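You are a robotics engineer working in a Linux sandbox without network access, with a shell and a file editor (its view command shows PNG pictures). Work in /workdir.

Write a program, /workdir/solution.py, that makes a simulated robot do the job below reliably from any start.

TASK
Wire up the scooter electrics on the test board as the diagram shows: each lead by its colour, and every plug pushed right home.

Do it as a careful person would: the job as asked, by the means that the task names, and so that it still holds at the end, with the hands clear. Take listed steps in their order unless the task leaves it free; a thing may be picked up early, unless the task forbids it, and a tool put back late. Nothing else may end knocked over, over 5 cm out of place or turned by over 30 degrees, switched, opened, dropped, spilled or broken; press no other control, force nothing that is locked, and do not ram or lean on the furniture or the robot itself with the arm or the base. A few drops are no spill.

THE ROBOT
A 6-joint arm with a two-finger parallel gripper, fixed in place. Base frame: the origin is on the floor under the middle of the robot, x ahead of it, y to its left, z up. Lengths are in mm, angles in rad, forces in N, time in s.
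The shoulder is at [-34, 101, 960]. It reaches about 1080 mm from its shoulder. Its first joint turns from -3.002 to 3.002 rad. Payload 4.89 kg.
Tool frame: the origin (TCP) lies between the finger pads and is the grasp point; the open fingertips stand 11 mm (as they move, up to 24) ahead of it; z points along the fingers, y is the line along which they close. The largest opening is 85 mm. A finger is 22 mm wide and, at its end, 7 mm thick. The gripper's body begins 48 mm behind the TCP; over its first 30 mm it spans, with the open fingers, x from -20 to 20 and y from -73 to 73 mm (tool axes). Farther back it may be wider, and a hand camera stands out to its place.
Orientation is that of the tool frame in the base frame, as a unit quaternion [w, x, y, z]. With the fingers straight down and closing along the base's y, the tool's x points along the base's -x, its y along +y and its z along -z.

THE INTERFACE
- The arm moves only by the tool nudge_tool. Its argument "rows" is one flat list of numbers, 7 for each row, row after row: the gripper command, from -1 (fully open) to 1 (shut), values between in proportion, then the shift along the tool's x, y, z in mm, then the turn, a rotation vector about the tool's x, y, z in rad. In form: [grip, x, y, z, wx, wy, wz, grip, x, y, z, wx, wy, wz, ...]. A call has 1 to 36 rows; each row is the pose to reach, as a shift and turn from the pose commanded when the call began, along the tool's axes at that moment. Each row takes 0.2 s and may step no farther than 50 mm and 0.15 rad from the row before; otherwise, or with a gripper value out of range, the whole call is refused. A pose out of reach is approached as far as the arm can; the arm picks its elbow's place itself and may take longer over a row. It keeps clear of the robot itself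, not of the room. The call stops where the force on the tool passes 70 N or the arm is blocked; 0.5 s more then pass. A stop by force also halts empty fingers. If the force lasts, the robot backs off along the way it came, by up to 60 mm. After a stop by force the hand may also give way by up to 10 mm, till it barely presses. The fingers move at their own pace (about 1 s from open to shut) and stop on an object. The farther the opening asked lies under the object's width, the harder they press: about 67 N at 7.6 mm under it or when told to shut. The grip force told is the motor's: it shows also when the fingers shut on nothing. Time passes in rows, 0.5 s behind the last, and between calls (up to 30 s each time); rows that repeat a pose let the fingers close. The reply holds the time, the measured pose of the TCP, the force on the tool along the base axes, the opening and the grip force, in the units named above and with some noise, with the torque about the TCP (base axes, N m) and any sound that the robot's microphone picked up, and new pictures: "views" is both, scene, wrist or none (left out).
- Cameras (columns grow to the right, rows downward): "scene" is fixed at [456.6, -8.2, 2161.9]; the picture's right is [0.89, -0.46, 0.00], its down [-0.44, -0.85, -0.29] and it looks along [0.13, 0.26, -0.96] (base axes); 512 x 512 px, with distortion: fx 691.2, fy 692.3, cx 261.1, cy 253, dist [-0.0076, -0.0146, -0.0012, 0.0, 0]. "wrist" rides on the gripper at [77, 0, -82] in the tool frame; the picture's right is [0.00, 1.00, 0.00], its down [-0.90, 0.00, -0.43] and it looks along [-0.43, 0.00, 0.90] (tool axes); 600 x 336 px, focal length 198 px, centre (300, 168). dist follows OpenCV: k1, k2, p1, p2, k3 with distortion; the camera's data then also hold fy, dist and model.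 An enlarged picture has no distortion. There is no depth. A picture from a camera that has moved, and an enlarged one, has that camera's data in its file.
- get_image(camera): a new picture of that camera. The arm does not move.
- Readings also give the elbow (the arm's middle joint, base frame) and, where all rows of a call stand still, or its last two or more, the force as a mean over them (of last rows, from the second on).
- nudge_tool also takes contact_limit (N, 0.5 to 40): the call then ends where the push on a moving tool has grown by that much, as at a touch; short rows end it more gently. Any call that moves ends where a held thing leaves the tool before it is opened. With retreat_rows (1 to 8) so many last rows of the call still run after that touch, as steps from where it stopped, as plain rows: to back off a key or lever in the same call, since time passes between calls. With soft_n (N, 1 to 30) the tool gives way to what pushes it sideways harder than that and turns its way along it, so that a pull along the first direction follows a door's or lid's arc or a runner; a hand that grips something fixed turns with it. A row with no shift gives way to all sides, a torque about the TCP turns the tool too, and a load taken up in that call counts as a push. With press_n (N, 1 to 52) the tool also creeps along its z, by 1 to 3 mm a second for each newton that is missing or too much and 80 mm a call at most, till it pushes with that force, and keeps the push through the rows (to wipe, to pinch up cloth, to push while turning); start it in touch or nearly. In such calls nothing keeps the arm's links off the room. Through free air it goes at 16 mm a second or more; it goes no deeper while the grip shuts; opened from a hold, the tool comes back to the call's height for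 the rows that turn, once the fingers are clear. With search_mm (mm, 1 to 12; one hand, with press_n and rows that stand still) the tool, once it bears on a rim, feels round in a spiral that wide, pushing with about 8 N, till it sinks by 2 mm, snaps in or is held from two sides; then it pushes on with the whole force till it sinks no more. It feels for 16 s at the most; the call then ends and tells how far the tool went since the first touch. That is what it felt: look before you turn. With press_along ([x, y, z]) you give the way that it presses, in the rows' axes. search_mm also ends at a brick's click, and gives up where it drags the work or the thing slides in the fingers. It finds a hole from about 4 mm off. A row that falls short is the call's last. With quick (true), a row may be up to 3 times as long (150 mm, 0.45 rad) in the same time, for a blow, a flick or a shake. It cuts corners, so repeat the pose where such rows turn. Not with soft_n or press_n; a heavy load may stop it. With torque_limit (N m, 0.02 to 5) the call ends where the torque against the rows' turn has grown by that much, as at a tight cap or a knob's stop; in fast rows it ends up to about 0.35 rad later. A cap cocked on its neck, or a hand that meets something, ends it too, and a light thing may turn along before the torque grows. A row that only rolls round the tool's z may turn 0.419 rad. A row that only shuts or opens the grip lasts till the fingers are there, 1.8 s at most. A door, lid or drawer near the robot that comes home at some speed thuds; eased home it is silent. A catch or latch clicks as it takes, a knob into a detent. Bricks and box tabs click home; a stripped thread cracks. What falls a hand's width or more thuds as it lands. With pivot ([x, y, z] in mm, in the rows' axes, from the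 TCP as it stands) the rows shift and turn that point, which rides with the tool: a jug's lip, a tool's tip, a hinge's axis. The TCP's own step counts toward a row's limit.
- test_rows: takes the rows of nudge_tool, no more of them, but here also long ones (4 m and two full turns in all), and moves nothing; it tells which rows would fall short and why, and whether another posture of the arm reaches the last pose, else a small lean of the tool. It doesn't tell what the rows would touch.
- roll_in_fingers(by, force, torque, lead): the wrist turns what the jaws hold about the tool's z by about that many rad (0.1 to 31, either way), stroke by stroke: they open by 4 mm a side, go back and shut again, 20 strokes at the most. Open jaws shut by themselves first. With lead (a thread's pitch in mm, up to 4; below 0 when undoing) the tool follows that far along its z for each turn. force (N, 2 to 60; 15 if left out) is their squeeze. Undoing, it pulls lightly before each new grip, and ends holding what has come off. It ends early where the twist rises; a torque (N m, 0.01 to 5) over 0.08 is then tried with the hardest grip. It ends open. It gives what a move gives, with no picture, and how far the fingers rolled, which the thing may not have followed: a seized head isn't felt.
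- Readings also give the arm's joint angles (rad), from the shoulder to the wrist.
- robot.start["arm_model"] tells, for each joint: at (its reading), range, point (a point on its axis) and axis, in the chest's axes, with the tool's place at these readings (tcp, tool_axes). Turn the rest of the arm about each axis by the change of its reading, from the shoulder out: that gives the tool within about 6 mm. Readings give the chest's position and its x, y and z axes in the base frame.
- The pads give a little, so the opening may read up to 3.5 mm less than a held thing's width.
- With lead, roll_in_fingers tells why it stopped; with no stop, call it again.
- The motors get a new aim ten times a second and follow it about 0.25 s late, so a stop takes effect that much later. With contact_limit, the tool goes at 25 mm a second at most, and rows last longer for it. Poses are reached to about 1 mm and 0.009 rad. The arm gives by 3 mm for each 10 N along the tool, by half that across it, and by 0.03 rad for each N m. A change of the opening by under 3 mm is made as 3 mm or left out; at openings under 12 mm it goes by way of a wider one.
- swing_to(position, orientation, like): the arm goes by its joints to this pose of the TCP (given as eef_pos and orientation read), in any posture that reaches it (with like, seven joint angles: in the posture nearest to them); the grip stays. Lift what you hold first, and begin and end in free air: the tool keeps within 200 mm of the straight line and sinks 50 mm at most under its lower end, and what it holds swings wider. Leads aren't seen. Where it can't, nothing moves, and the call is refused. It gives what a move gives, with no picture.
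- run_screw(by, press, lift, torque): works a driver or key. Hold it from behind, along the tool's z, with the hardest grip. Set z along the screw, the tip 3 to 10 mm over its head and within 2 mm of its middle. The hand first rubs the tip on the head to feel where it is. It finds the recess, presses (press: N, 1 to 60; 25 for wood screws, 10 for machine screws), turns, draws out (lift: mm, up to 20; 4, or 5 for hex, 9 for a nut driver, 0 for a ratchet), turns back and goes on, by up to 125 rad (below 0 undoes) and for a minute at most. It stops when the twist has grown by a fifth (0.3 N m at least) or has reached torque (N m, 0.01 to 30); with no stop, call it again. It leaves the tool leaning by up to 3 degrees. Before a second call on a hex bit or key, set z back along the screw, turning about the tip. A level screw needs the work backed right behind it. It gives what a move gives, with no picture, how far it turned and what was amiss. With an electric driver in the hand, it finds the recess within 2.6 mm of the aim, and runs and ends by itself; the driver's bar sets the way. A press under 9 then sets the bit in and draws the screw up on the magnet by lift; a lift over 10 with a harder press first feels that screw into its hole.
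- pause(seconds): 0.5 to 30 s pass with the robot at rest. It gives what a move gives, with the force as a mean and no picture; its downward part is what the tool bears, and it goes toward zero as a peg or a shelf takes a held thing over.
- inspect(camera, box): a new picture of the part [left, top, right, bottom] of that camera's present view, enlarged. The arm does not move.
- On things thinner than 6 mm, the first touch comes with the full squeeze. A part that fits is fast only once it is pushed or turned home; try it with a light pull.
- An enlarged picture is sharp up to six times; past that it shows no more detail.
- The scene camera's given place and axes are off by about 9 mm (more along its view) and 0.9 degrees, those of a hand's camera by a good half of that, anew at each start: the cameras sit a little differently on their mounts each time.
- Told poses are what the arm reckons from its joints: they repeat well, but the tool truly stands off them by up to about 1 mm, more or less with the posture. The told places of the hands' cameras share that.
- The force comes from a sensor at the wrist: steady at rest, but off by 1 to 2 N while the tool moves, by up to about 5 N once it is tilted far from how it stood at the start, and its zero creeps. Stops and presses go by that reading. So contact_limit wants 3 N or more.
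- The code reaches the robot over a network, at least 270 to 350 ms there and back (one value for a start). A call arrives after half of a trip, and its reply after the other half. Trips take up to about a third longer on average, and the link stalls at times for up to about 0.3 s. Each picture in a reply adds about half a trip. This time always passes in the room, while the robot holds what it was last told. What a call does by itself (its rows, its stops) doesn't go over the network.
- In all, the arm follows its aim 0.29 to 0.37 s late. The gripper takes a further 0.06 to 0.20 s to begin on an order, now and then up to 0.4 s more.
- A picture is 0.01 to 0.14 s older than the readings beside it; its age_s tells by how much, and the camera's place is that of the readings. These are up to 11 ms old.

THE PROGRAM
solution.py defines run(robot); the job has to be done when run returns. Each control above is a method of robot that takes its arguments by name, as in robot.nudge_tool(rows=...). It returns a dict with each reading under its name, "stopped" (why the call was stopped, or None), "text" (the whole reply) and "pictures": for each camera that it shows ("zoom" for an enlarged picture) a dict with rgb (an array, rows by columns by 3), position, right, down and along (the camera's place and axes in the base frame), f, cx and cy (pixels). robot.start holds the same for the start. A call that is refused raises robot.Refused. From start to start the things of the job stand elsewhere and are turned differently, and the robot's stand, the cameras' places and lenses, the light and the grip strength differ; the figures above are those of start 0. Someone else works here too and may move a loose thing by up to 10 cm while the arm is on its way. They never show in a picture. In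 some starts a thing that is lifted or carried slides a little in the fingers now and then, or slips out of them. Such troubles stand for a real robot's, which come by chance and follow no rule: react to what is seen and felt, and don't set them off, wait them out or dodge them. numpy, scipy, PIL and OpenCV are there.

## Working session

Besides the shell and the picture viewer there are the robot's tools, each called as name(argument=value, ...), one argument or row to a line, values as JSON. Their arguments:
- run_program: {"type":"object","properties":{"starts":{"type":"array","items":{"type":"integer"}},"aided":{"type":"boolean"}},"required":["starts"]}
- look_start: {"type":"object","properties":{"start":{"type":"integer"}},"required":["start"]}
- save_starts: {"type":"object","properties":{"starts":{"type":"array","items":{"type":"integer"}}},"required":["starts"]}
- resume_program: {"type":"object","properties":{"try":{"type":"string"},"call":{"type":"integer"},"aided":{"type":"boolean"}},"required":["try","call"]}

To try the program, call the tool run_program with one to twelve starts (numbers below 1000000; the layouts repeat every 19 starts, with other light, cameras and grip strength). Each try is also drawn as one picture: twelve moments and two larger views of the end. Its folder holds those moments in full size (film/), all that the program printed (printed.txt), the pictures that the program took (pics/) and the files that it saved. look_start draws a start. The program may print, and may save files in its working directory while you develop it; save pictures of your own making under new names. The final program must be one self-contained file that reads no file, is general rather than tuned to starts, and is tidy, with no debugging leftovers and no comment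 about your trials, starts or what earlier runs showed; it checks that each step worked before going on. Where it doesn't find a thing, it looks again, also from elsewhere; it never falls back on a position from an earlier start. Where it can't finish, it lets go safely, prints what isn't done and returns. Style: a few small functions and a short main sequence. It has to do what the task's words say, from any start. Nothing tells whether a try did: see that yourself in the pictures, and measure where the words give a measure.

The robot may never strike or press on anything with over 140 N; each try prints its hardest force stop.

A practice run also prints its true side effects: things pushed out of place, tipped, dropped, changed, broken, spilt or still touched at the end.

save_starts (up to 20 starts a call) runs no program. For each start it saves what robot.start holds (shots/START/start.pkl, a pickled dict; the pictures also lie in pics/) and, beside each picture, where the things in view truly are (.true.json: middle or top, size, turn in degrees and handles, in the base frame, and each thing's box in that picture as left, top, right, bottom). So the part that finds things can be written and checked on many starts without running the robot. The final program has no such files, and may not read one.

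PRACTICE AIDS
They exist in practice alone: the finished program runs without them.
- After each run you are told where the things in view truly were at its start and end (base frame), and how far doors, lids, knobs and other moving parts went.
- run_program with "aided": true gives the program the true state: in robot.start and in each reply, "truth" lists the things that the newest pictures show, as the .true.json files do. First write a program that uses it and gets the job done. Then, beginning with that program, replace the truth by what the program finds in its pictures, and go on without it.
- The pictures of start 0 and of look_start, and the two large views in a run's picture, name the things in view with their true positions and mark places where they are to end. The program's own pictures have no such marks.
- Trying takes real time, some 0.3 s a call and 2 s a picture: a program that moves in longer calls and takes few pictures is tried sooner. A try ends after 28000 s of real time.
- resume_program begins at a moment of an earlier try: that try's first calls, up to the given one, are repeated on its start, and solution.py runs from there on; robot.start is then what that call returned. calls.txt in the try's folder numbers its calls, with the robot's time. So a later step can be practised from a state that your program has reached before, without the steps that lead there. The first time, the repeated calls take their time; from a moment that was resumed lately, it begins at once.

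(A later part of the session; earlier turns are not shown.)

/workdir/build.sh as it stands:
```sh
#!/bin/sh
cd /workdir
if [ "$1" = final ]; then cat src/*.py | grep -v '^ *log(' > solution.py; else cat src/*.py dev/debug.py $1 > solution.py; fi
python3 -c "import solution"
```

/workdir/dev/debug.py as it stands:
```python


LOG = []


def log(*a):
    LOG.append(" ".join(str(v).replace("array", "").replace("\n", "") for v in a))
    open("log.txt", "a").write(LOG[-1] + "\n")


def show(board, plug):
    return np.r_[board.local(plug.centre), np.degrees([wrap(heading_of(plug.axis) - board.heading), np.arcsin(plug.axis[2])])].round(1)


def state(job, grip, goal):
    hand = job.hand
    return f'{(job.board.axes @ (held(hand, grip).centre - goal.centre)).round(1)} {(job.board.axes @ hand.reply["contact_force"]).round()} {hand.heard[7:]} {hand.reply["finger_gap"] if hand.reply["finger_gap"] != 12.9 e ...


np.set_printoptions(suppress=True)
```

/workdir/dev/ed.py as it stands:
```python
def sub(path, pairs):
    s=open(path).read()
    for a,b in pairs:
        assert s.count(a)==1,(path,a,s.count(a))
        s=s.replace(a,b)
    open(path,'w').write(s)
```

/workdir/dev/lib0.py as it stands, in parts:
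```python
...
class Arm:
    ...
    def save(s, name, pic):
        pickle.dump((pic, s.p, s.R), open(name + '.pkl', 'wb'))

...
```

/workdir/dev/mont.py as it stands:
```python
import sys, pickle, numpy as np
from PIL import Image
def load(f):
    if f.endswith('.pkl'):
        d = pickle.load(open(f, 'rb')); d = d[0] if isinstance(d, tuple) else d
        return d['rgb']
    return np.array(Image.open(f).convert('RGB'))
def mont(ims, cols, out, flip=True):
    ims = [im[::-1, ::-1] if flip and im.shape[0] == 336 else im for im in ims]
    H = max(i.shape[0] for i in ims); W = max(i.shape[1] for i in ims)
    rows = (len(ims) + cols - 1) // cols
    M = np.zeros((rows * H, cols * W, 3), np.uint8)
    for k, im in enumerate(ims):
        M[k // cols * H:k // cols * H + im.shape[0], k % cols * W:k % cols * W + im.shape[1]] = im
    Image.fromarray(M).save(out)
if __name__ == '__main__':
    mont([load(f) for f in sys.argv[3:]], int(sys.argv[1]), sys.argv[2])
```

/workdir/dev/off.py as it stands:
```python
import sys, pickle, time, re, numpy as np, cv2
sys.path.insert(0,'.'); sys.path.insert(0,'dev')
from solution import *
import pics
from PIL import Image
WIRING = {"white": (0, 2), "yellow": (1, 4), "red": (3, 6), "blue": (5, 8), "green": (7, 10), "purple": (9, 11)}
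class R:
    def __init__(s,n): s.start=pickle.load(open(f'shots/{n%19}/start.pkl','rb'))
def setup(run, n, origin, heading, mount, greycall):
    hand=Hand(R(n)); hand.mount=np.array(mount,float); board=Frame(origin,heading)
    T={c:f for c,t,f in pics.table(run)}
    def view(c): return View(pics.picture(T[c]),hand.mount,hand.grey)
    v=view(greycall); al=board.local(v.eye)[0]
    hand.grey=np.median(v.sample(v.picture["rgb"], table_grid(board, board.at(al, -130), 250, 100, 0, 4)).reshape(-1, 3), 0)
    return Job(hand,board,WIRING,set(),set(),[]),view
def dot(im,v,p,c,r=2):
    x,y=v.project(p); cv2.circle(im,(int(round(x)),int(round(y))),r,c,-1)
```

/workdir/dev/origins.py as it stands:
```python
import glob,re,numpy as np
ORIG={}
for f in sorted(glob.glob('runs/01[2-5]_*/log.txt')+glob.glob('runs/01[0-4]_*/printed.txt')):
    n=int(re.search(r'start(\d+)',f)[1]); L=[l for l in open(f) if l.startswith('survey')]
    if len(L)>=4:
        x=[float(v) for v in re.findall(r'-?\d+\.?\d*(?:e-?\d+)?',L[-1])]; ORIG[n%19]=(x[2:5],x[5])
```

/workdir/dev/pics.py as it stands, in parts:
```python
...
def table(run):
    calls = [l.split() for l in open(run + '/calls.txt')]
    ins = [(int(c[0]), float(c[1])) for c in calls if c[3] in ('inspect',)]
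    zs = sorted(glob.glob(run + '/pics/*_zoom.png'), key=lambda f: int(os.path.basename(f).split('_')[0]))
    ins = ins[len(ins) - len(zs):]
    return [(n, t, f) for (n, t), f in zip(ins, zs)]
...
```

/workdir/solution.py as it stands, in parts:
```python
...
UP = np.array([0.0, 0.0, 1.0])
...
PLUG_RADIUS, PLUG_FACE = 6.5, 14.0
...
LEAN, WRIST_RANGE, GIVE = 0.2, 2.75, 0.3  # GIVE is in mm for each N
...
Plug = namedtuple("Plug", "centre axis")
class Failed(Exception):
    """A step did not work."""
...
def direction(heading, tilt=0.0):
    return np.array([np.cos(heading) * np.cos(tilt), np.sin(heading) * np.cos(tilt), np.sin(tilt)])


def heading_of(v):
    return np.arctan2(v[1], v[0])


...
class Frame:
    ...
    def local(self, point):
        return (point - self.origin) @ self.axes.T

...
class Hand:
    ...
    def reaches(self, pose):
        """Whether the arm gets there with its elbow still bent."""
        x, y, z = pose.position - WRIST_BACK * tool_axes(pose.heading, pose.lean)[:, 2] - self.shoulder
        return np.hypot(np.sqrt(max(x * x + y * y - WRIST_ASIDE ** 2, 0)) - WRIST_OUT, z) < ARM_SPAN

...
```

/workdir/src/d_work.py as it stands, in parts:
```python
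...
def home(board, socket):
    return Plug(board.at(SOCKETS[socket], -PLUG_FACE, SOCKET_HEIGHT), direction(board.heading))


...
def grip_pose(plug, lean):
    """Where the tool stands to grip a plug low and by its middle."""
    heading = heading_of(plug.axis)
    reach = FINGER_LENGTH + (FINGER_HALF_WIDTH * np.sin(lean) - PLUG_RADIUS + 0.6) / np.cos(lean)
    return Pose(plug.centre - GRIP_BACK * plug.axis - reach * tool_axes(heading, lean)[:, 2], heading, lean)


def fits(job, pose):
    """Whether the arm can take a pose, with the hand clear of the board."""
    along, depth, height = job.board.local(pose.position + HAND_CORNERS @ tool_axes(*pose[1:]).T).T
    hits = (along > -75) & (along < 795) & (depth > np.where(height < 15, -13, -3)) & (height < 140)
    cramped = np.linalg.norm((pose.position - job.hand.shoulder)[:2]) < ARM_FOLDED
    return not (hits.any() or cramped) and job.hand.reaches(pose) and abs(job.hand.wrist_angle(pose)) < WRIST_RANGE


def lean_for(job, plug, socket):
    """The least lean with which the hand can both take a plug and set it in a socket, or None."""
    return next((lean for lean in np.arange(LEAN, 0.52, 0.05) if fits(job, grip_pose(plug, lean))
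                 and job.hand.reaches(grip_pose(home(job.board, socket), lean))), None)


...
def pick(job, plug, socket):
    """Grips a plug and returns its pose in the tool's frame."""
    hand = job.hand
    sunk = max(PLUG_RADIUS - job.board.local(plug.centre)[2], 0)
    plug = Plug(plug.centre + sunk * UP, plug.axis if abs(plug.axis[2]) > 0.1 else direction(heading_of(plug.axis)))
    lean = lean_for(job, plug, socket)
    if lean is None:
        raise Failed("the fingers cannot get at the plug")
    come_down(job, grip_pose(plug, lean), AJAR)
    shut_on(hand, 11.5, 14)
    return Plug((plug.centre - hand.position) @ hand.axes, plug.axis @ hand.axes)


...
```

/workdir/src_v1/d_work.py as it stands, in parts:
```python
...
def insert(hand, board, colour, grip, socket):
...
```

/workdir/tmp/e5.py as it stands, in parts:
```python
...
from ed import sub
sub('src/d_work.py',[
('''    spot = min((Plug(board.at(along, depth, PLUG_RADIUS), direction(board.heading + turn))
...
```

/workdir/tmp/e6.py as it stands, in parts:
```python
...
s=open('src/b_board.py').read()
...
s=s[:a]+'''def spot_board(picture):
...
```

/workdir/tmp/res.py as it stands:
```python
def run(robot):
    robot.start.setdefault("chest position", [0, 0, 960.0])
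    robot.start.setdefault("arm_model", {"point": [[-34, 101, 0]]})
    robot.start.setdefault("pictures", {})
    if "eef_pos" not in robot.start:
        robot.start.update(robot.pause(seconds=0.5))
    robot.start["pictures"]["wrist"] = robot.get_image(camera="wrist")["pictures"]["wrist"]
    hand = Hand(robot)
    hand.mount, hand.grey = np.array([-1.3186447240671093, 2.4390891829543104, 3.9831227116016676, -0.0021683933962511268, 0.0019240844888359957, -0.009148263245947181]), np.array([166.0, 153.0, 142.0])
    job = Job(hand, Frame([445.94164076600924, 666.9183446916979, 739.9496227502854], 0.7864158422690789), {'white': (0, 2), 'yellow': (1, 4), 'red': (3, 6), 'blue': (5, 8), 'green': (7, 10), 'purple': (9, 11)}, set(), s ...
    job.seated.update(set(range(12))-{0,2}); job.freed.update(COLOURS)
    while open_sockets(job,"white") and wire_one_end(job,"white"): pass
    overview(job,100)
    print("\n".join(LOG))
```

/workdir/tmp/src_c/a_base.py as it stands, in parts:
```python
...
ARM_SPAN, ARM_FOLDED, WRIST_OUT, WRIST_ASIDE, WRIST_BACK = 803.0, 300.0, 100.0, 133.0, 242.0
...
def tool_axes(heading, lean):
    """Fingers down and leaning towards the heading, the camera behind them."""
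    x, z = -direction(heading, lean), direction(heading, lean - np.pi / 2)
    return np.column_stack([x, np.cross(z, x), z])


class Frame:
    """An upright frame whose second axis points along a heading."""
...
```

run_program(
  starts=[5700,5702,5705,5707,5709,5711,5713,5716],
)

```text
start 5700: the program ran to its end; ended at 811 s after 375 calls; force stops 0; side effects: none; picture: runs/035_start5700/film.png
truly, at the start (base frame, mm): yellow lead middle [345.0, 398.0, 741.0]; yellow plug middle [383.0, 488.0, 746.0], turned -44.0 degrees; yellow plug middle [434.0, 438.0, 746.0], turned -44.0 degrees; red lead middle [425.0, 445.0, 743.0]; red plug middle [462.0, 541.0, 746.0], turned -62.0 degrees; red plug middle [496.0, 478.0, 746.0], turned -62.0 degrees; white lead middle [492.0, 375.0, 743.0]; white plug middle [566.0, 440.0, 746.0], turned -70.0 degrees; white plug middle [591.0, 372.0, 746.0], turned -70.0 degrees; purple lead middle [630.0, 226.0, 744.0]; purple plug middle [662.0, 320.0, 746.0], turned -40.0 degrees; purple plug middle [717.0, 274.0, 747.0], turned -40.0 degrees; blue lead middle [682.0, 181.0, 743.0]; blue plug middle [754.0, 249.0, 746.0], turned -67.0 degrees; blue plug middle [781.0, 182.0, 746.0], turned -68.0 degrees; green lead middle [853.0, -8.0, 743.0]
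truly, at the end (base frame, mm): yellow lead middle [518.0, 467.0, 770.0]; yellow plug middle [642.0, 451.0, 782.0], turned 135.0 degrees; yellow plug middle [504.0, 589.0, 782.0], turned 135.0 degrees; red lead middle [628.0, 362.0, 761.0]; red plug middle [606.0, 486.0, 782.0], turned -45.0 degrees; red plug middle [741.0, 352.0, 782.0], turned -45.0 degrees; white lead middle [429.0, 543.0, 767.0]; white plug middle [437.0, 656.0, 782.0], turned -45.0 degrees; white plug middle [539.0, 553.0, 782.0], turned -45.0 degrees; purple lead middle [842.0, 132.0, 771.0]; purple plug middle [957.0, 136.0, 782.0], turned 135.0 degrees; purple plug middle [847.0, 246.0, 782.0], turned 135.0 degrees; blue lead middle [690.0, 294.0, 766.0]; blue plug middle [677.0, 415.0, 782.0], turned -44.0 degrees; blue plug middle [812.0, 281.0, 782.0], turned -45.0 degrees; green lead middle [783.0, 197.0, 766.0]
Setback with the yellow lead: the fingers met something on their way down.
DROP in tow [  -7. -199.  133.] t 303.4
Setback with the yellow lead: the fingers met something on their way down.
Setback with the yellow lead: the fingers met something on their way down.
DROP in tow [147. -91. 259.] t 390.4
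Setback with the yellow lead: it slipped out of the fingers.
DROP in carry [104. -85.  77.] t 458.9
Setback with the yellow lead: it slipped out of the fingers.
All leads are plugged in.

start 5702: the program ran to its end; ended at 739 s after 336 calls; force stops 0; side effects: none; picture: runs/035_start5702/film.png
truly, at the start (base frame, mm): yellow lead middle [446.0, 381.0, 743.0]; yellow plug middle [422.0, 477.0, 746.0], turned -8.0 degrees; yellow plug middle [494.0, 467.0, 746.0], turned -8.0 degrees; red lead middle [540.0, 371.0, 743.0]; red plug middle [577.0, 463.0, 746.0], turned -43.0 degrees; red plug middle [629.0, 414.0, 746.0], turned -43.0 degrees; white lead middle [623.0, 234.0, 743.0]; white plug middle [651.0, 329.0, 746.0], turned -38.0 degrees; white plug middle [708.0, 285.0, 746.0], turned -38.0 degrees; purple lead middle [703.0, 142.0, 743.0]; purple plug middle [746.0, 231.0, 746.0], turned -47.0 degrees; purple plug middle [795.0, 178.0, 746.0], turned -47.0 degrees; blue lead middle [796.0, 68.0, 743.0]; blue plug middle [827.0, 161.0, 746.0], turned -39.0 degrees; blue plug middle [883.0, 116.0, 746.0], turned -39.0 degrees; green lead middle [910.0, -40.0, 743.0]
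truly, at the end (base frame, mm): yellow lead middle [591.0, 395.0, 766.0]; yellow plug middle [575.0, 518.0, 782.0], turned -45.0 degrees; yellow plug middle [712.0, 380.0, 782.0], turned -46.0 degrees; red lead middle [690.0, 294.0, 764.0]; red plug middle [677.0, 416.0, 782.0], turned -45.0 degrees; red plug middle [811.0, 281.0, 782.0], turned -45.0 degrees; white lead middle [499.0, 474.0, 764.0]; white plug middle [507.0, 585.0, 782.0], turned -45.0 degrees; white plug middle [610.0, 483.0, 782.0], turned -45.0 degrees; purple lead middle [913.0, 62.0, 767.0]; purple plug middle [918.0, 175.0, 782.0], turned -45.0 degrees; purple plug middle [1027.0, 66.0, 782.0], turned -44.0 degrees; blue lead middle [760.0, 223.0, 766.0]; blue plug middle [748.0, 345.0, 782.0], turned -44.0 degrees; blue plug middle [882.0, 211.0, 782.0], turned -45.0 degrees; green lead middle [853.0, 127.0, 768.0]
DROP in tow [ 717. -138.  206.] t 400.9
DROP in tow [ 335. -203.  196.] t 530.3
Setback with the white lead: it slipped out of the fingers.
Setback with the white lead: the pin did not go in.
All leads are plugged in.

start 5705: the program ran to its end; ended at 973 s after 428 calls; force stops 0; side effects: none; picture: runs/035_start5705/film.png
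truly, at the start (base frame, mm): yellow lead middle [289.0, 332.0, 742.0]; yellow plug middle [353.0, 407.0, 746.0], turned -62.0 degrees; yellow plug middle [387.0, 344.0, 746.0], turned -62.0 degrees; red lead middle [471.0, 266.0, 743.0]; red plug middle [488.0, 364.0, 746.0], turned -32.0 degrees; red plug middle [550.0, 326.0, 746.0], turned -32.0 degrees; white lead middle [536.0, 211.0, 743.0]; white plug middle [604.0, 282.0, 746.0], turned -65.0 degrees; white plug middle [634.0, 217.0, 746.0], turned -65.0 degrees; purple lead middle [617.0, 130.0, 743.0]; purple plug middle [686.0, 200.0, 746.0], turned -66.0 degrees; purple plug middle [715.0, 134.0, 746.0], turned -66.0 degrees; blue lead middle [671.0, -5.0, 743.0]; blue plug middle [751.0, 53.0, 746.0], turned -75.0 degrees; blue plug middle [769.0, -17.0, 746.0], turned -75.0 degrees; green lead middle [791.0, -133.0, 743.0]
truly, at the end (base frame, mm): yellow lead middle [555.0, 288.0, 766.0]; yellow plug middle [539.0, 412.0, 782.0], turned -45.0 degrees; yellow plug middle [677.0, 274.0, 782.0], turned -46.0 degrees; red lead middle [655.0, 188.0, 764.0]; red plug middle [642.0, 310.0, 782.0], turned -45.0 degrees; red plug middle [776.0, 175.0, 782.0], turned -45.0 degrees; white lead middle [464.0, 373.0, 771.0]; white plug middle [472.0, 479.0, 782.0], turned -45.0 degrees; white plug middle [574.0, 377.0, 782.0], turned -49.0 degrees; purple lead middle [909.0, -18.0, 782.0]; purple plug middle [882.0, 69.0, 782.0], turned 135.0 degrees; purple plug middle [992.0, -40.0, 782.0], turned -45.0 degrees; blue lead middle [725.0, 118.0, 766.0]; blue plug middle [713.0, 239.0, 782.0], turned -44.0 degrees; blue plug middle [847.0, 105.0, 782.0], turned -45.0 degrees; green lead middle [819.0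, 23.0, 762.0]
DROP in tow [718. -70. 221.] t 416.3
DROP in tow [707. -93. 237.] t 533.3
Setback with the purple lead: it slipped out of the fingers.
DROP in tow [ 214. -204.   94.] t 695.8
Setback with the white lead: it slipped out of the fingers.
All leads are plugged in.

start 5707: the program ran to its end; ended at 774 s after 346 calls; force stops 0; side effects: none; picture: runs/035_start5707/film.png
truly, at the start (base frame, mm): yellow lead middle [275.0, 519.0, 743.0]; yellow plug middle [304.0, 613.0, 746.0], turned -39.0 degrees; yellow plug middle [361.0, 568.0, 746.0], turned -39.0 degrees; red lead middle [307.0, 407.0, 743.0]; red plug middle [379.0, 474.0, 746.0], turned -69.0 degrees; red plug middle [405.0, 407.0, 746.0], turned -69.0 degrees; white lead middle [459.0, 327.0, 743.0]; white plug middle [496.0, 419.0, 746.0], turned -43.0 degrees; white plug middle [549.0, 370.0, 746.0], turned -43.0 degrees; purple lead middle [545.0, 226.0, 743.0]; purple plug middle [579.0, 319.0, 746.0], turned -41.0 degrees; purple plug middle [633.0, 271.0, 746.0], turned -41.0 degrees; blue lead middle [602.0, 107.0, 743.0]; blue plug middle [624.0, 203.0, 746.0], turned -34.0 degrees; blue plug middle [684.0, 163.0, 746.0], turned -34.0 degrees; green lead middle [770.0, 46.0, 743.0]
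truly, at the end (base frame, mm): yellow lead middle [449.0, 465.0, 766.0]; yellow plug middle [433.0, 589.0, 782.0], turned -45.0 degrees; yellow plug middle [571.0, 451.0, 782.0], turned -46.0 degrees; red lead middle [548.0, 364.0, 763.0]; red plug middle [536.0, 486.0, 782.0], turned -45.0 degrees; red plug middle [670.0, 352.0, 781.0], turned -46.0 degrees; white lead middle [358.0, 545.0, 764.0]; white plug middle [366.0, 656.0, 782.0], turned -46.0 degrees; white plug middle [468.0, 553.0, 782.0], turned -45.0 degrees; purple lead middle [772.0, 132.0, 766.0]; purple plug middle [776.0, 246.0, 782.0], turned -45.0 degrees; purple plug middle [886.0, 136.0, 782.0], turned -45.0 degrees; blue lead middle [619.0, 294.0, 766.0]; blue plug middle [607.0, 415.0, 782.0], turned -44.0 degrees; blue plug middle [741.0, 281.0, 782.0], turned -46.0 degrees; green lead middle [713.0, 197.0, 767.0]
DROP in carry [514. -95.  78.] t 330.6
Setback with the green lead: it slipped out of the fingers.
DROP in tow [718. -69. 232.] t 529.2
DROP in tow [717. -69. 187.] t 538.4
All leads are plugged in.

start 5709: the program ran to its end; ended at 942 s after 433 calls; force stops 0; side effects: none; picture: runs/035_start5709/film.png
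truly, at the start (base frame, mm): yellow lead middle [360.0, 606.0, 743.0]; yellow plug middle [399.0, 696.0, 746.0], turned -45.0 degrees; yellow plug middle [450.0, 645.0, 746.0], turned -45.0 degrees; red lead middle [510.0, 311.0, 741.0]; red plug middle [510.0, 410.0, 746.0], turned -22.0 degrees; red plug middle [577.0, 383.0, 747.0], turned -22.0 degrees; white lead middle [594.0, 367.0, 743.0]; white plug middle [604.0, 465.0, 746.0], turned -28.0 degrees; white plug middle [668.0, 431.0, 746.0], turned -28.0 degrees; purple lead middle [671.0, 306.0, 743.0]; purple plug middle [734.0, 382.0, 746.0], turned -61.0 degrees; purple plug middle [769.0, 319.0, 746.0], turned -61.0 degrees; blue lead middle [762.0, 169.0, 743.0]; blue plug middle [804.0, 255.0, 746.0], turned -44.0 degrees; blue plug middle [856.0, 204.0, 746.0], turned -44.0 degrees; green lead middle [741.0, 76.0, 741.0]
truly, at the end (base frame, mm): yellow lead middle [555.0, 501.0, 767.0]; yellow plug middle [539.0, 624.0, 782.0], turned -45.0 degrees; yellow plug middle [677.0, 486.0, 782.0], turned -45.0 degrees; red lead middle [655.0, 399.0, 765.0]; red plug middle [642.0, 522.0, 782.0], turned -45.0 degrees; red plug middle [776.0, 387.0, 782.0], turned -46.0 degrees; white lead middle [464.0, 580.0, 765.0]; white plug middle [472.0, 691.0, 782.0], turned -45.0 degrees; white plug middle [575.0, 589.0, 782.0], turned -45.0 degrees; purple lead middle [875.0, 169.0, 776.0]; purple plug middle [992.0, 171.0, 782.0], turned 135.0 degrees; purple plug middle [882.0, 281.0, 782.0], turned 135.0 degrees; blue lead middle [724.0, 331.0, 767.0]; blue plug middle [713.0, 451.0, 782.0], turned -45.0 degrees; blue plug middle [847.0, 317.0, 782.0], turned -45.0 degrees; green lead middle [818.0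, 233.0, 767.0]
DROP in carry [544. -94.  48.] t 134.4
Setback with the blue lead: it slipped out of the fingers.
DROP in carry [660. -97.  77.] t 375.6
Setback with the green lead: it slipped out of the fingers.
DROP in tow [ 391. -196.  167.] t 443.4
Setback with the purple lead: it slipped out of the fingers.
Setback with the purple lead: the plug was not heard to snap in.
Setback with the purple lead: the plug was not heard to snap in.
All leads are plugged in.

start 5711: the program ran to its end; ended at 759 s after 340 calls; force stops 0; side effects: none; picture: runs/035_start5711/film.png
truly, at the start (base frame, mm): yellow lead middle [279.0, 485.0, 743.0]; yellow plug middle [330.0, 569.0, 746.0], turned -53.0 degrees; yellow plug middle [374.0, 512.0, 746.0], turned -53.0 degrees; red lead middle [411.0, 242.0, 743.0]; red plug middle [395.0, 340.0, 746.0], turned -12.0 degrees; red plug middle [465.0, 325.0, 746.0], turned -12.0 degrees; white lead middle [518.0, 181.0, 743.0]; white plug middle [506.0, 279.0, 746.0], turned -14.0 degrees; white plug middle [576.0, 261.0, 746.0], turned -14.0 degrees; purple lead middle [626.0, 129.0, 743.0]; purple plug middle [648.0, 225.0, 746.0], turned -34.0 degrees; purple plug middle [707.0, 185.0, 746.0], turned -34.0 degrees; blue lead middle [710.0, 29.0, 743.0]; blue plug middle [740.0, 123.0, 746.0], turned -39.0 degrees; blue plug middle [796.0, 77.0, 746.0], turned -39.0 degrees; green lead middle [817.0, -61.0, 743.0]
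truly, at the end (base frame, mm): yellow lead middle [484.0, 359.0, 766.0]; yellow plug middle [469.0, 483.0, 782.0], turned -45.0 degrees; yellow plug middle [606.0, 345.0, 782.0], turned -46.0 degrees; red lead middle [584.0, 258.0, 764.0]; red plug middle [571.0, 380.0, 782.0], turned -45.0 degrees; red plug middle [705.0, 246.0, 782.0], turned -45.0 degrees; white lead middle [393.0, 438.0, 764.0]; white plug middle [401.0, 550.0, 782.0], turned -45.0 degrees; white plug middle [504.0, 447.0, 782.0], turned -45.0 degrees; purple lead middle [807.0, 26.0, 769.0]; purple plug middle [812.0, 140.0, 782.0], turned -44.0 degrees; purple plug middle [921.0, 30.0, 782.0], turned -45.0 degrees; blue lead middle [654.0, 188.0, 766.0]; blue plug middle [642.0, 309.0, 782.0], turned -44.0 degrees; blue plug middle [776.0, 175.0, 782.0], turned -45.0 degrees; green lead middle [748.0, 91.0, 766.0]
DROP in carry [662. -90.  77.] t 365.1
Setback with the green lead: it slipped out of the fingers.
DROP in tow [ 369. -223.  114.] t 560.5
Setback with the white lead: it slipped out of the fingers.
DROP in tow [ 383. -230.  106.] t 595.7
Setback with the white lead: it slipped out of the fingers.
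All leads are plugged in.

start 5713: the program ran to its end; ended at 750 s after 341 calls; force stops 0; side effects: none; picture: runs/035_start5713/film.png
truly, at the start (base frame, mm): yellow lead middle [328.0, 513.0, 743.0]; yellow plug middle [369.0, 603.0, 746.0], turned -46.0 degrees; yellow plug middle [418.0, 550.0, 747.0], turned -45.0 degrees; red lead middle [418.0, 527.0, 743.0]; red plug middle [499.0, 583.0, 746.0], turned -77.0 degrees; red plug middle [516.0, 513.0, 746.0], turned -77.0 degrees; white lead middle [544.0, 363.0, 743.0]; white plug middle [575.0, 457.0, 746.0], turned -39.0 degrees; white plug middle [630.0, 411.0, 746.0], turned -39.0 degrees; purple lead middle [660.0, 314.0, 743.0]; purple plug middle [730.0, 383.0, 746.0], turned -67.0 degrees; purple plug middle [758.0, 317.0, 746.0], turned -67.0 degrees; blue lead middle [714.0, 119.0, 742.0]; blue plug middle [687.0, 213.0, 747.0], turned 2.0 degrees; blue plug middle [721.0, 206.0, 747.0], turned 17.0 degrees; green lead middle [801.0, 96.0, 743.0]
truly, at the end (base frame, mm): yellow lead middle [555.0, 501.0, 766.0]; yellow plug middle [539.0, 624.0, 782.0], turned -45.0 degrees; yellow plug middle [677.0, 487.0, 782.0], turned -45.0 degrees; red lead middle [654.0, 401.0, 763.0]; red plug middle [642.0, 522.0, 782.0], turned -45.0 degrees; red plug middle [776.0, 388.0, 782.0], turned -45.0 degrees; white lead middle [464.0, 580.0, 764.0]; white plug middle [472.0, 691.0, 782.0], turned -45.0 degrees; white plug middle [574.0, 589.0, 782.0], turned -45.0 degrees; purple lead middle [878.0, 168.0, 766.0]; purple plug middle [882.0, 281.0, 782.0], turned -45.0 degrees; purple plug middle [992.0, 172.0, 782.0], turned -45.0 degrees; blue lead middle [725.0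, 329.0, 765.0]; blue plug middle [713.0, 451.0, 782.0], turned -44.0 degrees; blue plug middle [847.0, 317.0, 782.0], turned -45.0 degrees; green lead middle [817.0, 234.0, 766.0]
DROP in carry [479. -61.  66.] t 318.4
Setback with the green lead: it slipped out of the fingers.
DROP in tow [ 558. -218.  165.] t 388.6
Setback with the green lead: it slipped out of the fingers.
DROP in tow [  40. -131.  196.] t 628.1
All leads are plugged in.

start 5716: the program ran to its end; ended at 1028 s after 456 calls; force stops 0; side effects: none; picture: runs/035_start5716/film.png
truly, at the start (base frame, mm): yellow lead middle [304.0, 411.0, 743.0]; yellow plug middle [299.0, 509.0, 746.0], turned -18.0 degrees; yellow plug middle [367.0, 486.0, 746.0], turned -18.0 degrees; red lead middle [390.0, 345.0, 743.0]; red plug middle [427.0, 437.0, 746.0], turned -44.0 degrees; red plug middle [479.0, 387.0, 746.0], turned -44.0 degrees; white lead middle [545.0, 213.0, 743.0]; white plug middle [577.0, 306.0, 746.0], turned -40.0 degrees; white plug middle [632.0, 260.0, 746.0], turned -40.0 degrees; purple lead middle [600.0, 222.0, 744.0]; purple plug middle [639.0, 312.0, 746.0], turned -45.0 degrees; purple plug middle [691.0, 261.0, 746.0], turned -45.0 degrees; blue lead middle [705.0, 115.0, 743.0]; blue plug middle [707.0, 214.0, 746.0], turned -23.0 degrees; blue plug middle [774.0, 186.0, 746.0], turned -23.0 degrees; green lead middle [744.0, 38.0, 743.0]
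truly, at the end (base frame, mm): yellow lead middle [485.0, 431.0, 765.0]; yellow plug middle [468.0, 554.0, 782.0], turned -45.0 degrees; yellow plug middle [606.0, 416.0, 782.0], turned -45.0 degrees; red lead middle [606.0, 345.0, 781.0]; red plug middle [705.0, 317.0, 782.0], turned 135.0 degrees; red plug middle [571.0, 451.0, 782.0], turned -53.0 degrees; white lead middle [393.0, 510.0, 763.0]; white plug middle [401.0, 621.0, 782.0], turned -45.0 degrees; white plug middle [504.0, 518.0, 782.0], turned -45.0 degrees; purple lead middle [807.0, 96.0, 767.0]; purple plug middle [812.0, 211.0, 782.0], turned -45.0 degrees; purple plug middle [921.0, 101.0, 782.0], turned -45.0 degrees; blue lead middle [654.0, 257.0, 770.0]; blue plug middle [642.0, 380.0, 782.0], turned -44.0 degrees; blue plug middle [776.0, 246.0, 782.0], turned -45.0 degrees; green lead middle [747.0, 162.0, 768.0]
Setback with the red lead: the plug was not heard to snap in.
DROP in carry [ 392. -121.   77.] t 141.3
Setback with the red lead: it slipped out of the fingers.
DROP in tow [ 314. -196.  252.] t 174.3
Setback with the red lead: it slipped out of the fingers.
Setback with the red lead: the pin did not go in.
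DROP in tow [ 291. -144.   84.] t 351.2
Setback with the red lead: the cord caught on something.
All leads are plugged in.
```

```bash
cd /workdir && for r in 5709 5716; do echo "== $r"; grep -B11 "not heard" runs/035_start$r/log.txt | grep -v "stop stopped" | cut -c1-110; done; python3 - <<'E'
import sys; sys.path.insert(0,'dev')
import pics, cv2, numpy as np
from mont import load
from PIL import Image
rows=[]
for r in ('035_start5705','035_start5716'):
    T=pics.table('runs/'+r)
    rows.append(np.hstack([load(f)[::-1,::-1][30:260,240:360] for n,t,f in T[-13:-1]]))
ov=np.hstack([cv2.resize(load(pics.table('runs/'+r)[-1][2])[::-1,::-1][:200],(720,240)) for r in ('035_start5705','035_start5716')])
Image.fromarray(np.vstack(rows+[ov])).save('tmp/m.png')
E
```

```text
== 5709
   at [-0.3 -7.5 -1.8] [ 0.  1. -3.]  
  push 28 3.8  
  push 40 2.3  
    stop an: row 9 (row 9: joint 3 at its end (1 is at the shoulder); short by 4.0 mm and 0.0 rad)
  push 52 2.4  
 socket 11 [ 0.2 -4.6 -0.1] [ 0.5 -1.9] 1.0
  down [-0.1  0.2 -0.1]
  FAILED the plug was not heard to snap in
--
   at [ 0.2 -7.6 -1.6] [ 0.  0. -3.]  
  push 28 4.4  
    stop an: row 4 (row 4: joint 3 at its end (1 is at the shoulder); short by 3.0 mm and 0.0 rad)
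  push 40 4.5  
    stop an: row 5 (row 5: joint 3 at its end (1 is at the shoulder); short by 3.0 mm and 0.0 rad)
  push 52 4.5  
    stop an: row 1 (row 1: joint 3 at its end (1 is at the shoulder); short by 18.0 mm and 0.0 rad)
 socket 11 [-0.2 -5.7 -0.1] [-0.5 -2.1] 1.0
  down [0.1 0.2 1.1]
  FAILED the plug was not heard to snap in
== 5716
  in hand [-1.5 -0.2  0.1] [-0.1 -1.2] 1.0
   at [ 0.2 -7.4  0. ] [ 1. -1.  0.]  12.7
  push 28 4.4  
  push 40 3.2  
  push 52 -2.0  
 socket 6 [ 0.  -4.  -0.1] [-0.3  2.3] 1.0
  down [ 0.2  0.  -1. ]
  FAILED the plug was not heard to snap in
```

View /workdir/tmp/m.png

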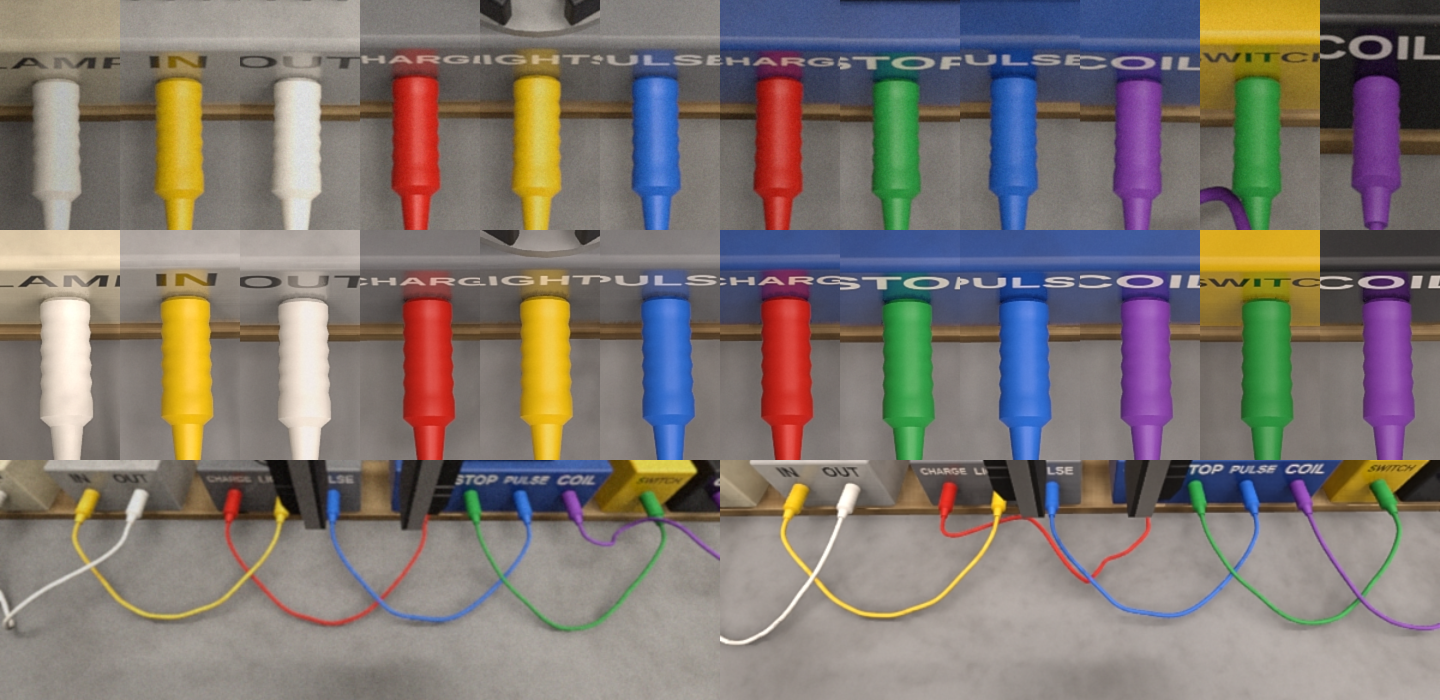

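```bash
cd /workdir && grep -n "in hand\|plug \[\|reach\|joint 3\|FAILED\|^purple\|push 28" runs/035_start5709/log.txt | sed -n '/purple/,$p' | head -42 | cut -c1-120; grep -c "joint 3" runs/03[15]_*/log.txt runs/01[45]_*/log.txt runs/024_*/log.txt | grep -v ":0"; cat > tmp/r.py <<'E'
import sys; sys.path.insert(0,'dev')
from off import *
from origins import ORIG
sh=np.array([-34,101,960.])
def span(pose):
    x,y,z=pose.position-WRIST_BACK*tool_axes(pose.heading,pose.lean)[:,2]-sh
    return np.hypot(np.sqrt(x*x+y*y-WRIST_ASIDE**2)-WRIST_OUT,z)
for k in sorted(ORIG):
    b=Frame(*ORIG[k]); print(k,[round(span(grip_pose(home(b,11),l))) for l in (0.1,0.2,0.25,0.3,0.35,0.4,0.5)], end=' | ' if k%2==0 else '\n')
E
./build.sh; python3 tmp/r.py
```

```text
82:purple [9, 11] [([472., -64., -10.]), ([402., -42., -20.])] t 419.5
86:  FAILED it slipped out of the fingers
87:purple [9, 11] [([ 450., -148.,  -10.]), ([ 382., -130.,  -20.])] t 457.0
90:purple [9, 11] [([ 739., -120.,   10.])] t 511.4
95:purple [9, 11] [([ 634., -169.,   30.]), ([ 702., -118.,   40.])] t 561.6
97:  plug [ 634.9 -171.8    6.8   31.6   -2.9] 1.0 lean 0.2
99:  in hand [ 1.1 -0.2 -0.2] [ 0.1 -1.3] 1.0
102:  push 28 -0.8 snap 
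103:purple [11] [([ 716., -112.,  -30.])] t 598.5
105:  plug [ 716.4 -115.6    8.2  -36.9    3.5] 1.0 lean 0.2
107:  in hand [0.3 0.3 0.7] [-0.5  2.3] 0.83
111:  push 28 3.8  
114:    stop an: row 9 (row 9: joint 3 at its end (1 is at the shoulder); short by 4.0 mm and 0.0 rad)
119:  FAILED the plug was not heard to snap in
120:purple [11] [([739., -96., -30.])] t 662.0
122:  plug [738.1 -99.8   8.5 -37.    6.5] 1.0 lean 0.2
124:  in hand [ 0.7 -0.8  0.5] [-0.  -1.6] 0.79
128:  push 28 4.4  
129:    stop an: row 4 (row 4: joint 3 at its end (1 is at the shoulder); short by 3.0 mm and 0.0 rad)
131:    stop an: row 5 (row 5: joint 3 at its end (1 is at the shoulder); short by 3.0 mm and 0.0 rad)
133:    stop an: row 1 (row 1: joint 3 at its end (1 is at the shoulder); short by 18.0 mm and 0.0 rad)
136:  FAILED the plug was not heard to snap in
137:purple [11] [([739., -96., -30.])] t 725.8
140:purple [11] [([ 740., -106.,  -50.])] t 756.9
142:  plug [ 738.5 -108.1    6.8  -51.3   -0.5] 1.0 lean 0.2
144:  in hand [ 0.2 -0.6  0. ] [-0.3  1.7] 0.92
147:  push 28 -1.0 snap 
153:  plug [  65.9 -127.2    6.1   10.7   -0.6] 1.0 lean 0.2
155:  in hand [ 0.7 -0.6  0. ] [ 0.1 -1.1] 0.96
158:  push 28 0.1 snap 
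161:  plug [   9.  -120.3    6.4   49.8   -0.8] 0.99 lean 0.2
163:  in hand [-0.3 -0.1  0.2] [ 0.1 -1. ] 1.0
166:  push 28 -0.5 snap 
runs/035_start5709/log.txt:4
0 [865, 846, 836, 827, 818, 809, 792] | 1 [913, 898, 890, 883, 876, 869, 855]
2 [938, 920, 912, 903, 895, 887, 871] | 3 [885, 871, 863, 857, 850, 843, 831]
4 [937, 920, 911, 902, 894, 886, 870] | 5 [914, 899, 891, 884, 876, 869, 856]
6 [793, 774, 765, 756, 746, 738, 720] | 7 [795, 776, 766, 757, 748, 739, 722]
8 [938, 921, 912, 904, 895, 887, 871] | 9 [903, 883, 874, 864, 855, 846, 828]
10 [725, 708, 699, 691, 683, 675, 659] | 11 [835, 818, 810, 802, 794, 786, 771]
12 [829, 811, 802, 793, 784, 776, 759] | 13 [902, 883, 873, 864, 854, 845, 827]
14 [834, 817, 809, 801, 793, 785, 770] | 15 [835, 818, 810, 802, 794, 786, 771]
16 [831, 812, 803, 795, 786, 777, 761] | 17 [901, 883, 874, 865, 856, 848, 831]
18 [900, 882, 873, 864, 856, 847, 831] | 
```

```bash
cd /workdir && cat > tmp/r.py <<'E'
import sys,glob; sys.path.insert(0,'dev')
from off import *
from origins import ORIG
res={}
for f in glob.glob('shots/*/start.pkl'):
    n=int(f.split('/')[1]); s=pickle.load(open(f,'rb')); sh=np.add(s['chest position'],s['arm_model']['point'][0])
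    def span(pose):
        x,y,z=pose.position-WRIST_BACK*tool_axes(pose.heading,pose.lean)[:,2]-sh
        return np.hypot(np.sqrt(x*x+y*y-WRIST_ASIDE**2)-WRIST_OUT,z)
    b=Frame(*ORIG[n%19]); res.setdefault(n%19,set()).add(tuple(round(span(grip_pose(home(b,11),l))) for l in (0.1,0.2,0.3,0.4,0.5)))
for k in sorted(res): print(k,min(res[k]),max(res[k]))
E
python3 tmp/r.py; sed -n 103,116p runs/035_start5709/log.txt | cut -c1-100
```

```text
0 (777, 756, 736, 716, 697) (778, 757, 736, 716, 697)
1 (808, 790, 774, 757, 742) (808, 790, 774, 757, 742)
2 (843, 823, 804, 786, 768) (843, 824, 805, 786, 768)
3 (776, 759, 743, 728, 713) (776, 760, 744, 728, 714)
4 (842, 823, 803, 785, 767) (842, 823, 804, 785, 767)
5 (808, 791, 774, 758, 742) (809, 791, 775, 758, 743)
6 (707, 686, 665, 644, 625) (707, 686, 665, 645, 625)
7 (708, 687, 666, 646, 626) (708, 687, 666, 646, 626)
8 (844, 824, 805, 786, 769) (844, 824, 805, 787, 769)
9 (820, 798, 777, 756, 737) (820, 798, 777, 756, 737)
10 (630, 610, 591, 572, 554) (630, 610, 591, 572, 554)
11 (736, 717, 698, 681, 664) (736, 717, 699, 681, 664)
12 (738, 717, 697, 678, 659) (738, 718, 698, 678, 660)
13 (819, 798, 776, 756, 736) (819, 798, 777, 756, 736)
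14 (734, 716, 697, 679, 662) (735, 716, 697, 679, 662)
15 (736, 717, 698, 681, 663) (736, 717, 699, 681, 664)
16 (739, 719, 699, 680, 661) (740, 719, 699, 680, 661)
17 (810, 789, 770, 750, 732) (810, 790, 770, 750, 732)
18 (809, 789, 769, 750, 731) (809, 789, 769, 750, 731)
purple [11] [([ 716., -112.,  -30.])] t 598.5
  crowding [0. 0. 0.]
  plug [ 716.4 -115.6    8.2  -36.9    3.5] 1.0 lean 0.2
  down [ 0.6 -0.1  0.1]
  in hand [0.3 0.3 0.7] [-0.5  2.3] 0.83
    stop stopped in row 7: the force on the tool changed by as much as was asked; the commanded pose
   at [-0.3 -7.5 -1.8] [ 0.  1. -3.]  
    stop stopped in row 11: the force on the tool changed by as much as was asked; the commanded pos
  push 28 3.8  
    stop stopped in row 12: the force on the tool changed by as much as was asked; the commanded pos
  push 40 2.3  
    stop an: row 9 (row 9: joint 3 at its end (1 is at the shoulder); short by 4.0 mm and 0.0 rad)
  push 52 2.4  
 socket 11 [ 0.2 -4.6 -0.1] [ 0.5 -1.9] 1.0
```

```bash
cd /workdir && cat > tmp/e.py <<'E'
import sys; sys.path.insert(0,'dev')
from ed import sub
sub('src/d_work.py',[
('''    return next((lean for lean in np.arange(LEAN, 0.52, 0.05) if fits(job, grip_pose(plug, lean))
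                 and job.hand.reaches(grip_pose(home(job.board, socket), lean))), None)
''','''    spare = 0.05 + max(plug.axis[2], 0)  # levelling a tilted plug takes away some of the lean
    return next((lean for lean in np.arange(LEAN, 0.57, 0.05) if fits(job, grip_pose(plug, lean))
                 and job.hand.reaches(grip_pose(home(job.board, socket), lean - spare))), None)
'''),
('''    sunk = max(PLUG_RADIUS - job.board.local(plug.centre)[2], 0)
    plug = Plug(plug.centre + sunk * UP, plug.axis if abs(plug.axis[2]) > 0.1 else direction(heading_of(plug.axis)))
    lean = lean_for(job, plug, socket)
    if lean is None:
        raise Failed("the fingers cannot get at the plug")
''','''    lean = lean_for(job, plug, socket)
    if lean is None:
        raise Failed("the fingers cannot get at the plug")
    sunk = max(PLUG_RADIUS - job.board.local(plug.centre)[2], 0)
    plug = Plug(plug.centre + sunk * UP, plug.axis if abs(plug.axis[2]) > 0.1 else direction(heading_of(plug.axis)))
''')])
E
python3 tmp/e.py && ./build.sh final && cp solution.py tmp/final_d.py && awk 'length>120' solution.py | wc -l; grep -n "debug\|open(\|^ *log(\|DROP" solution.py; python3 -c "print([n%19 for n in (123502,234502,345504,456104,567911,678900,789108,890102,901116,12904,23755,34507)])"
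```

```text
0
[2, 4, 8, 9, 1, 11, 0, 9, 3, 3, 5, 3]
```

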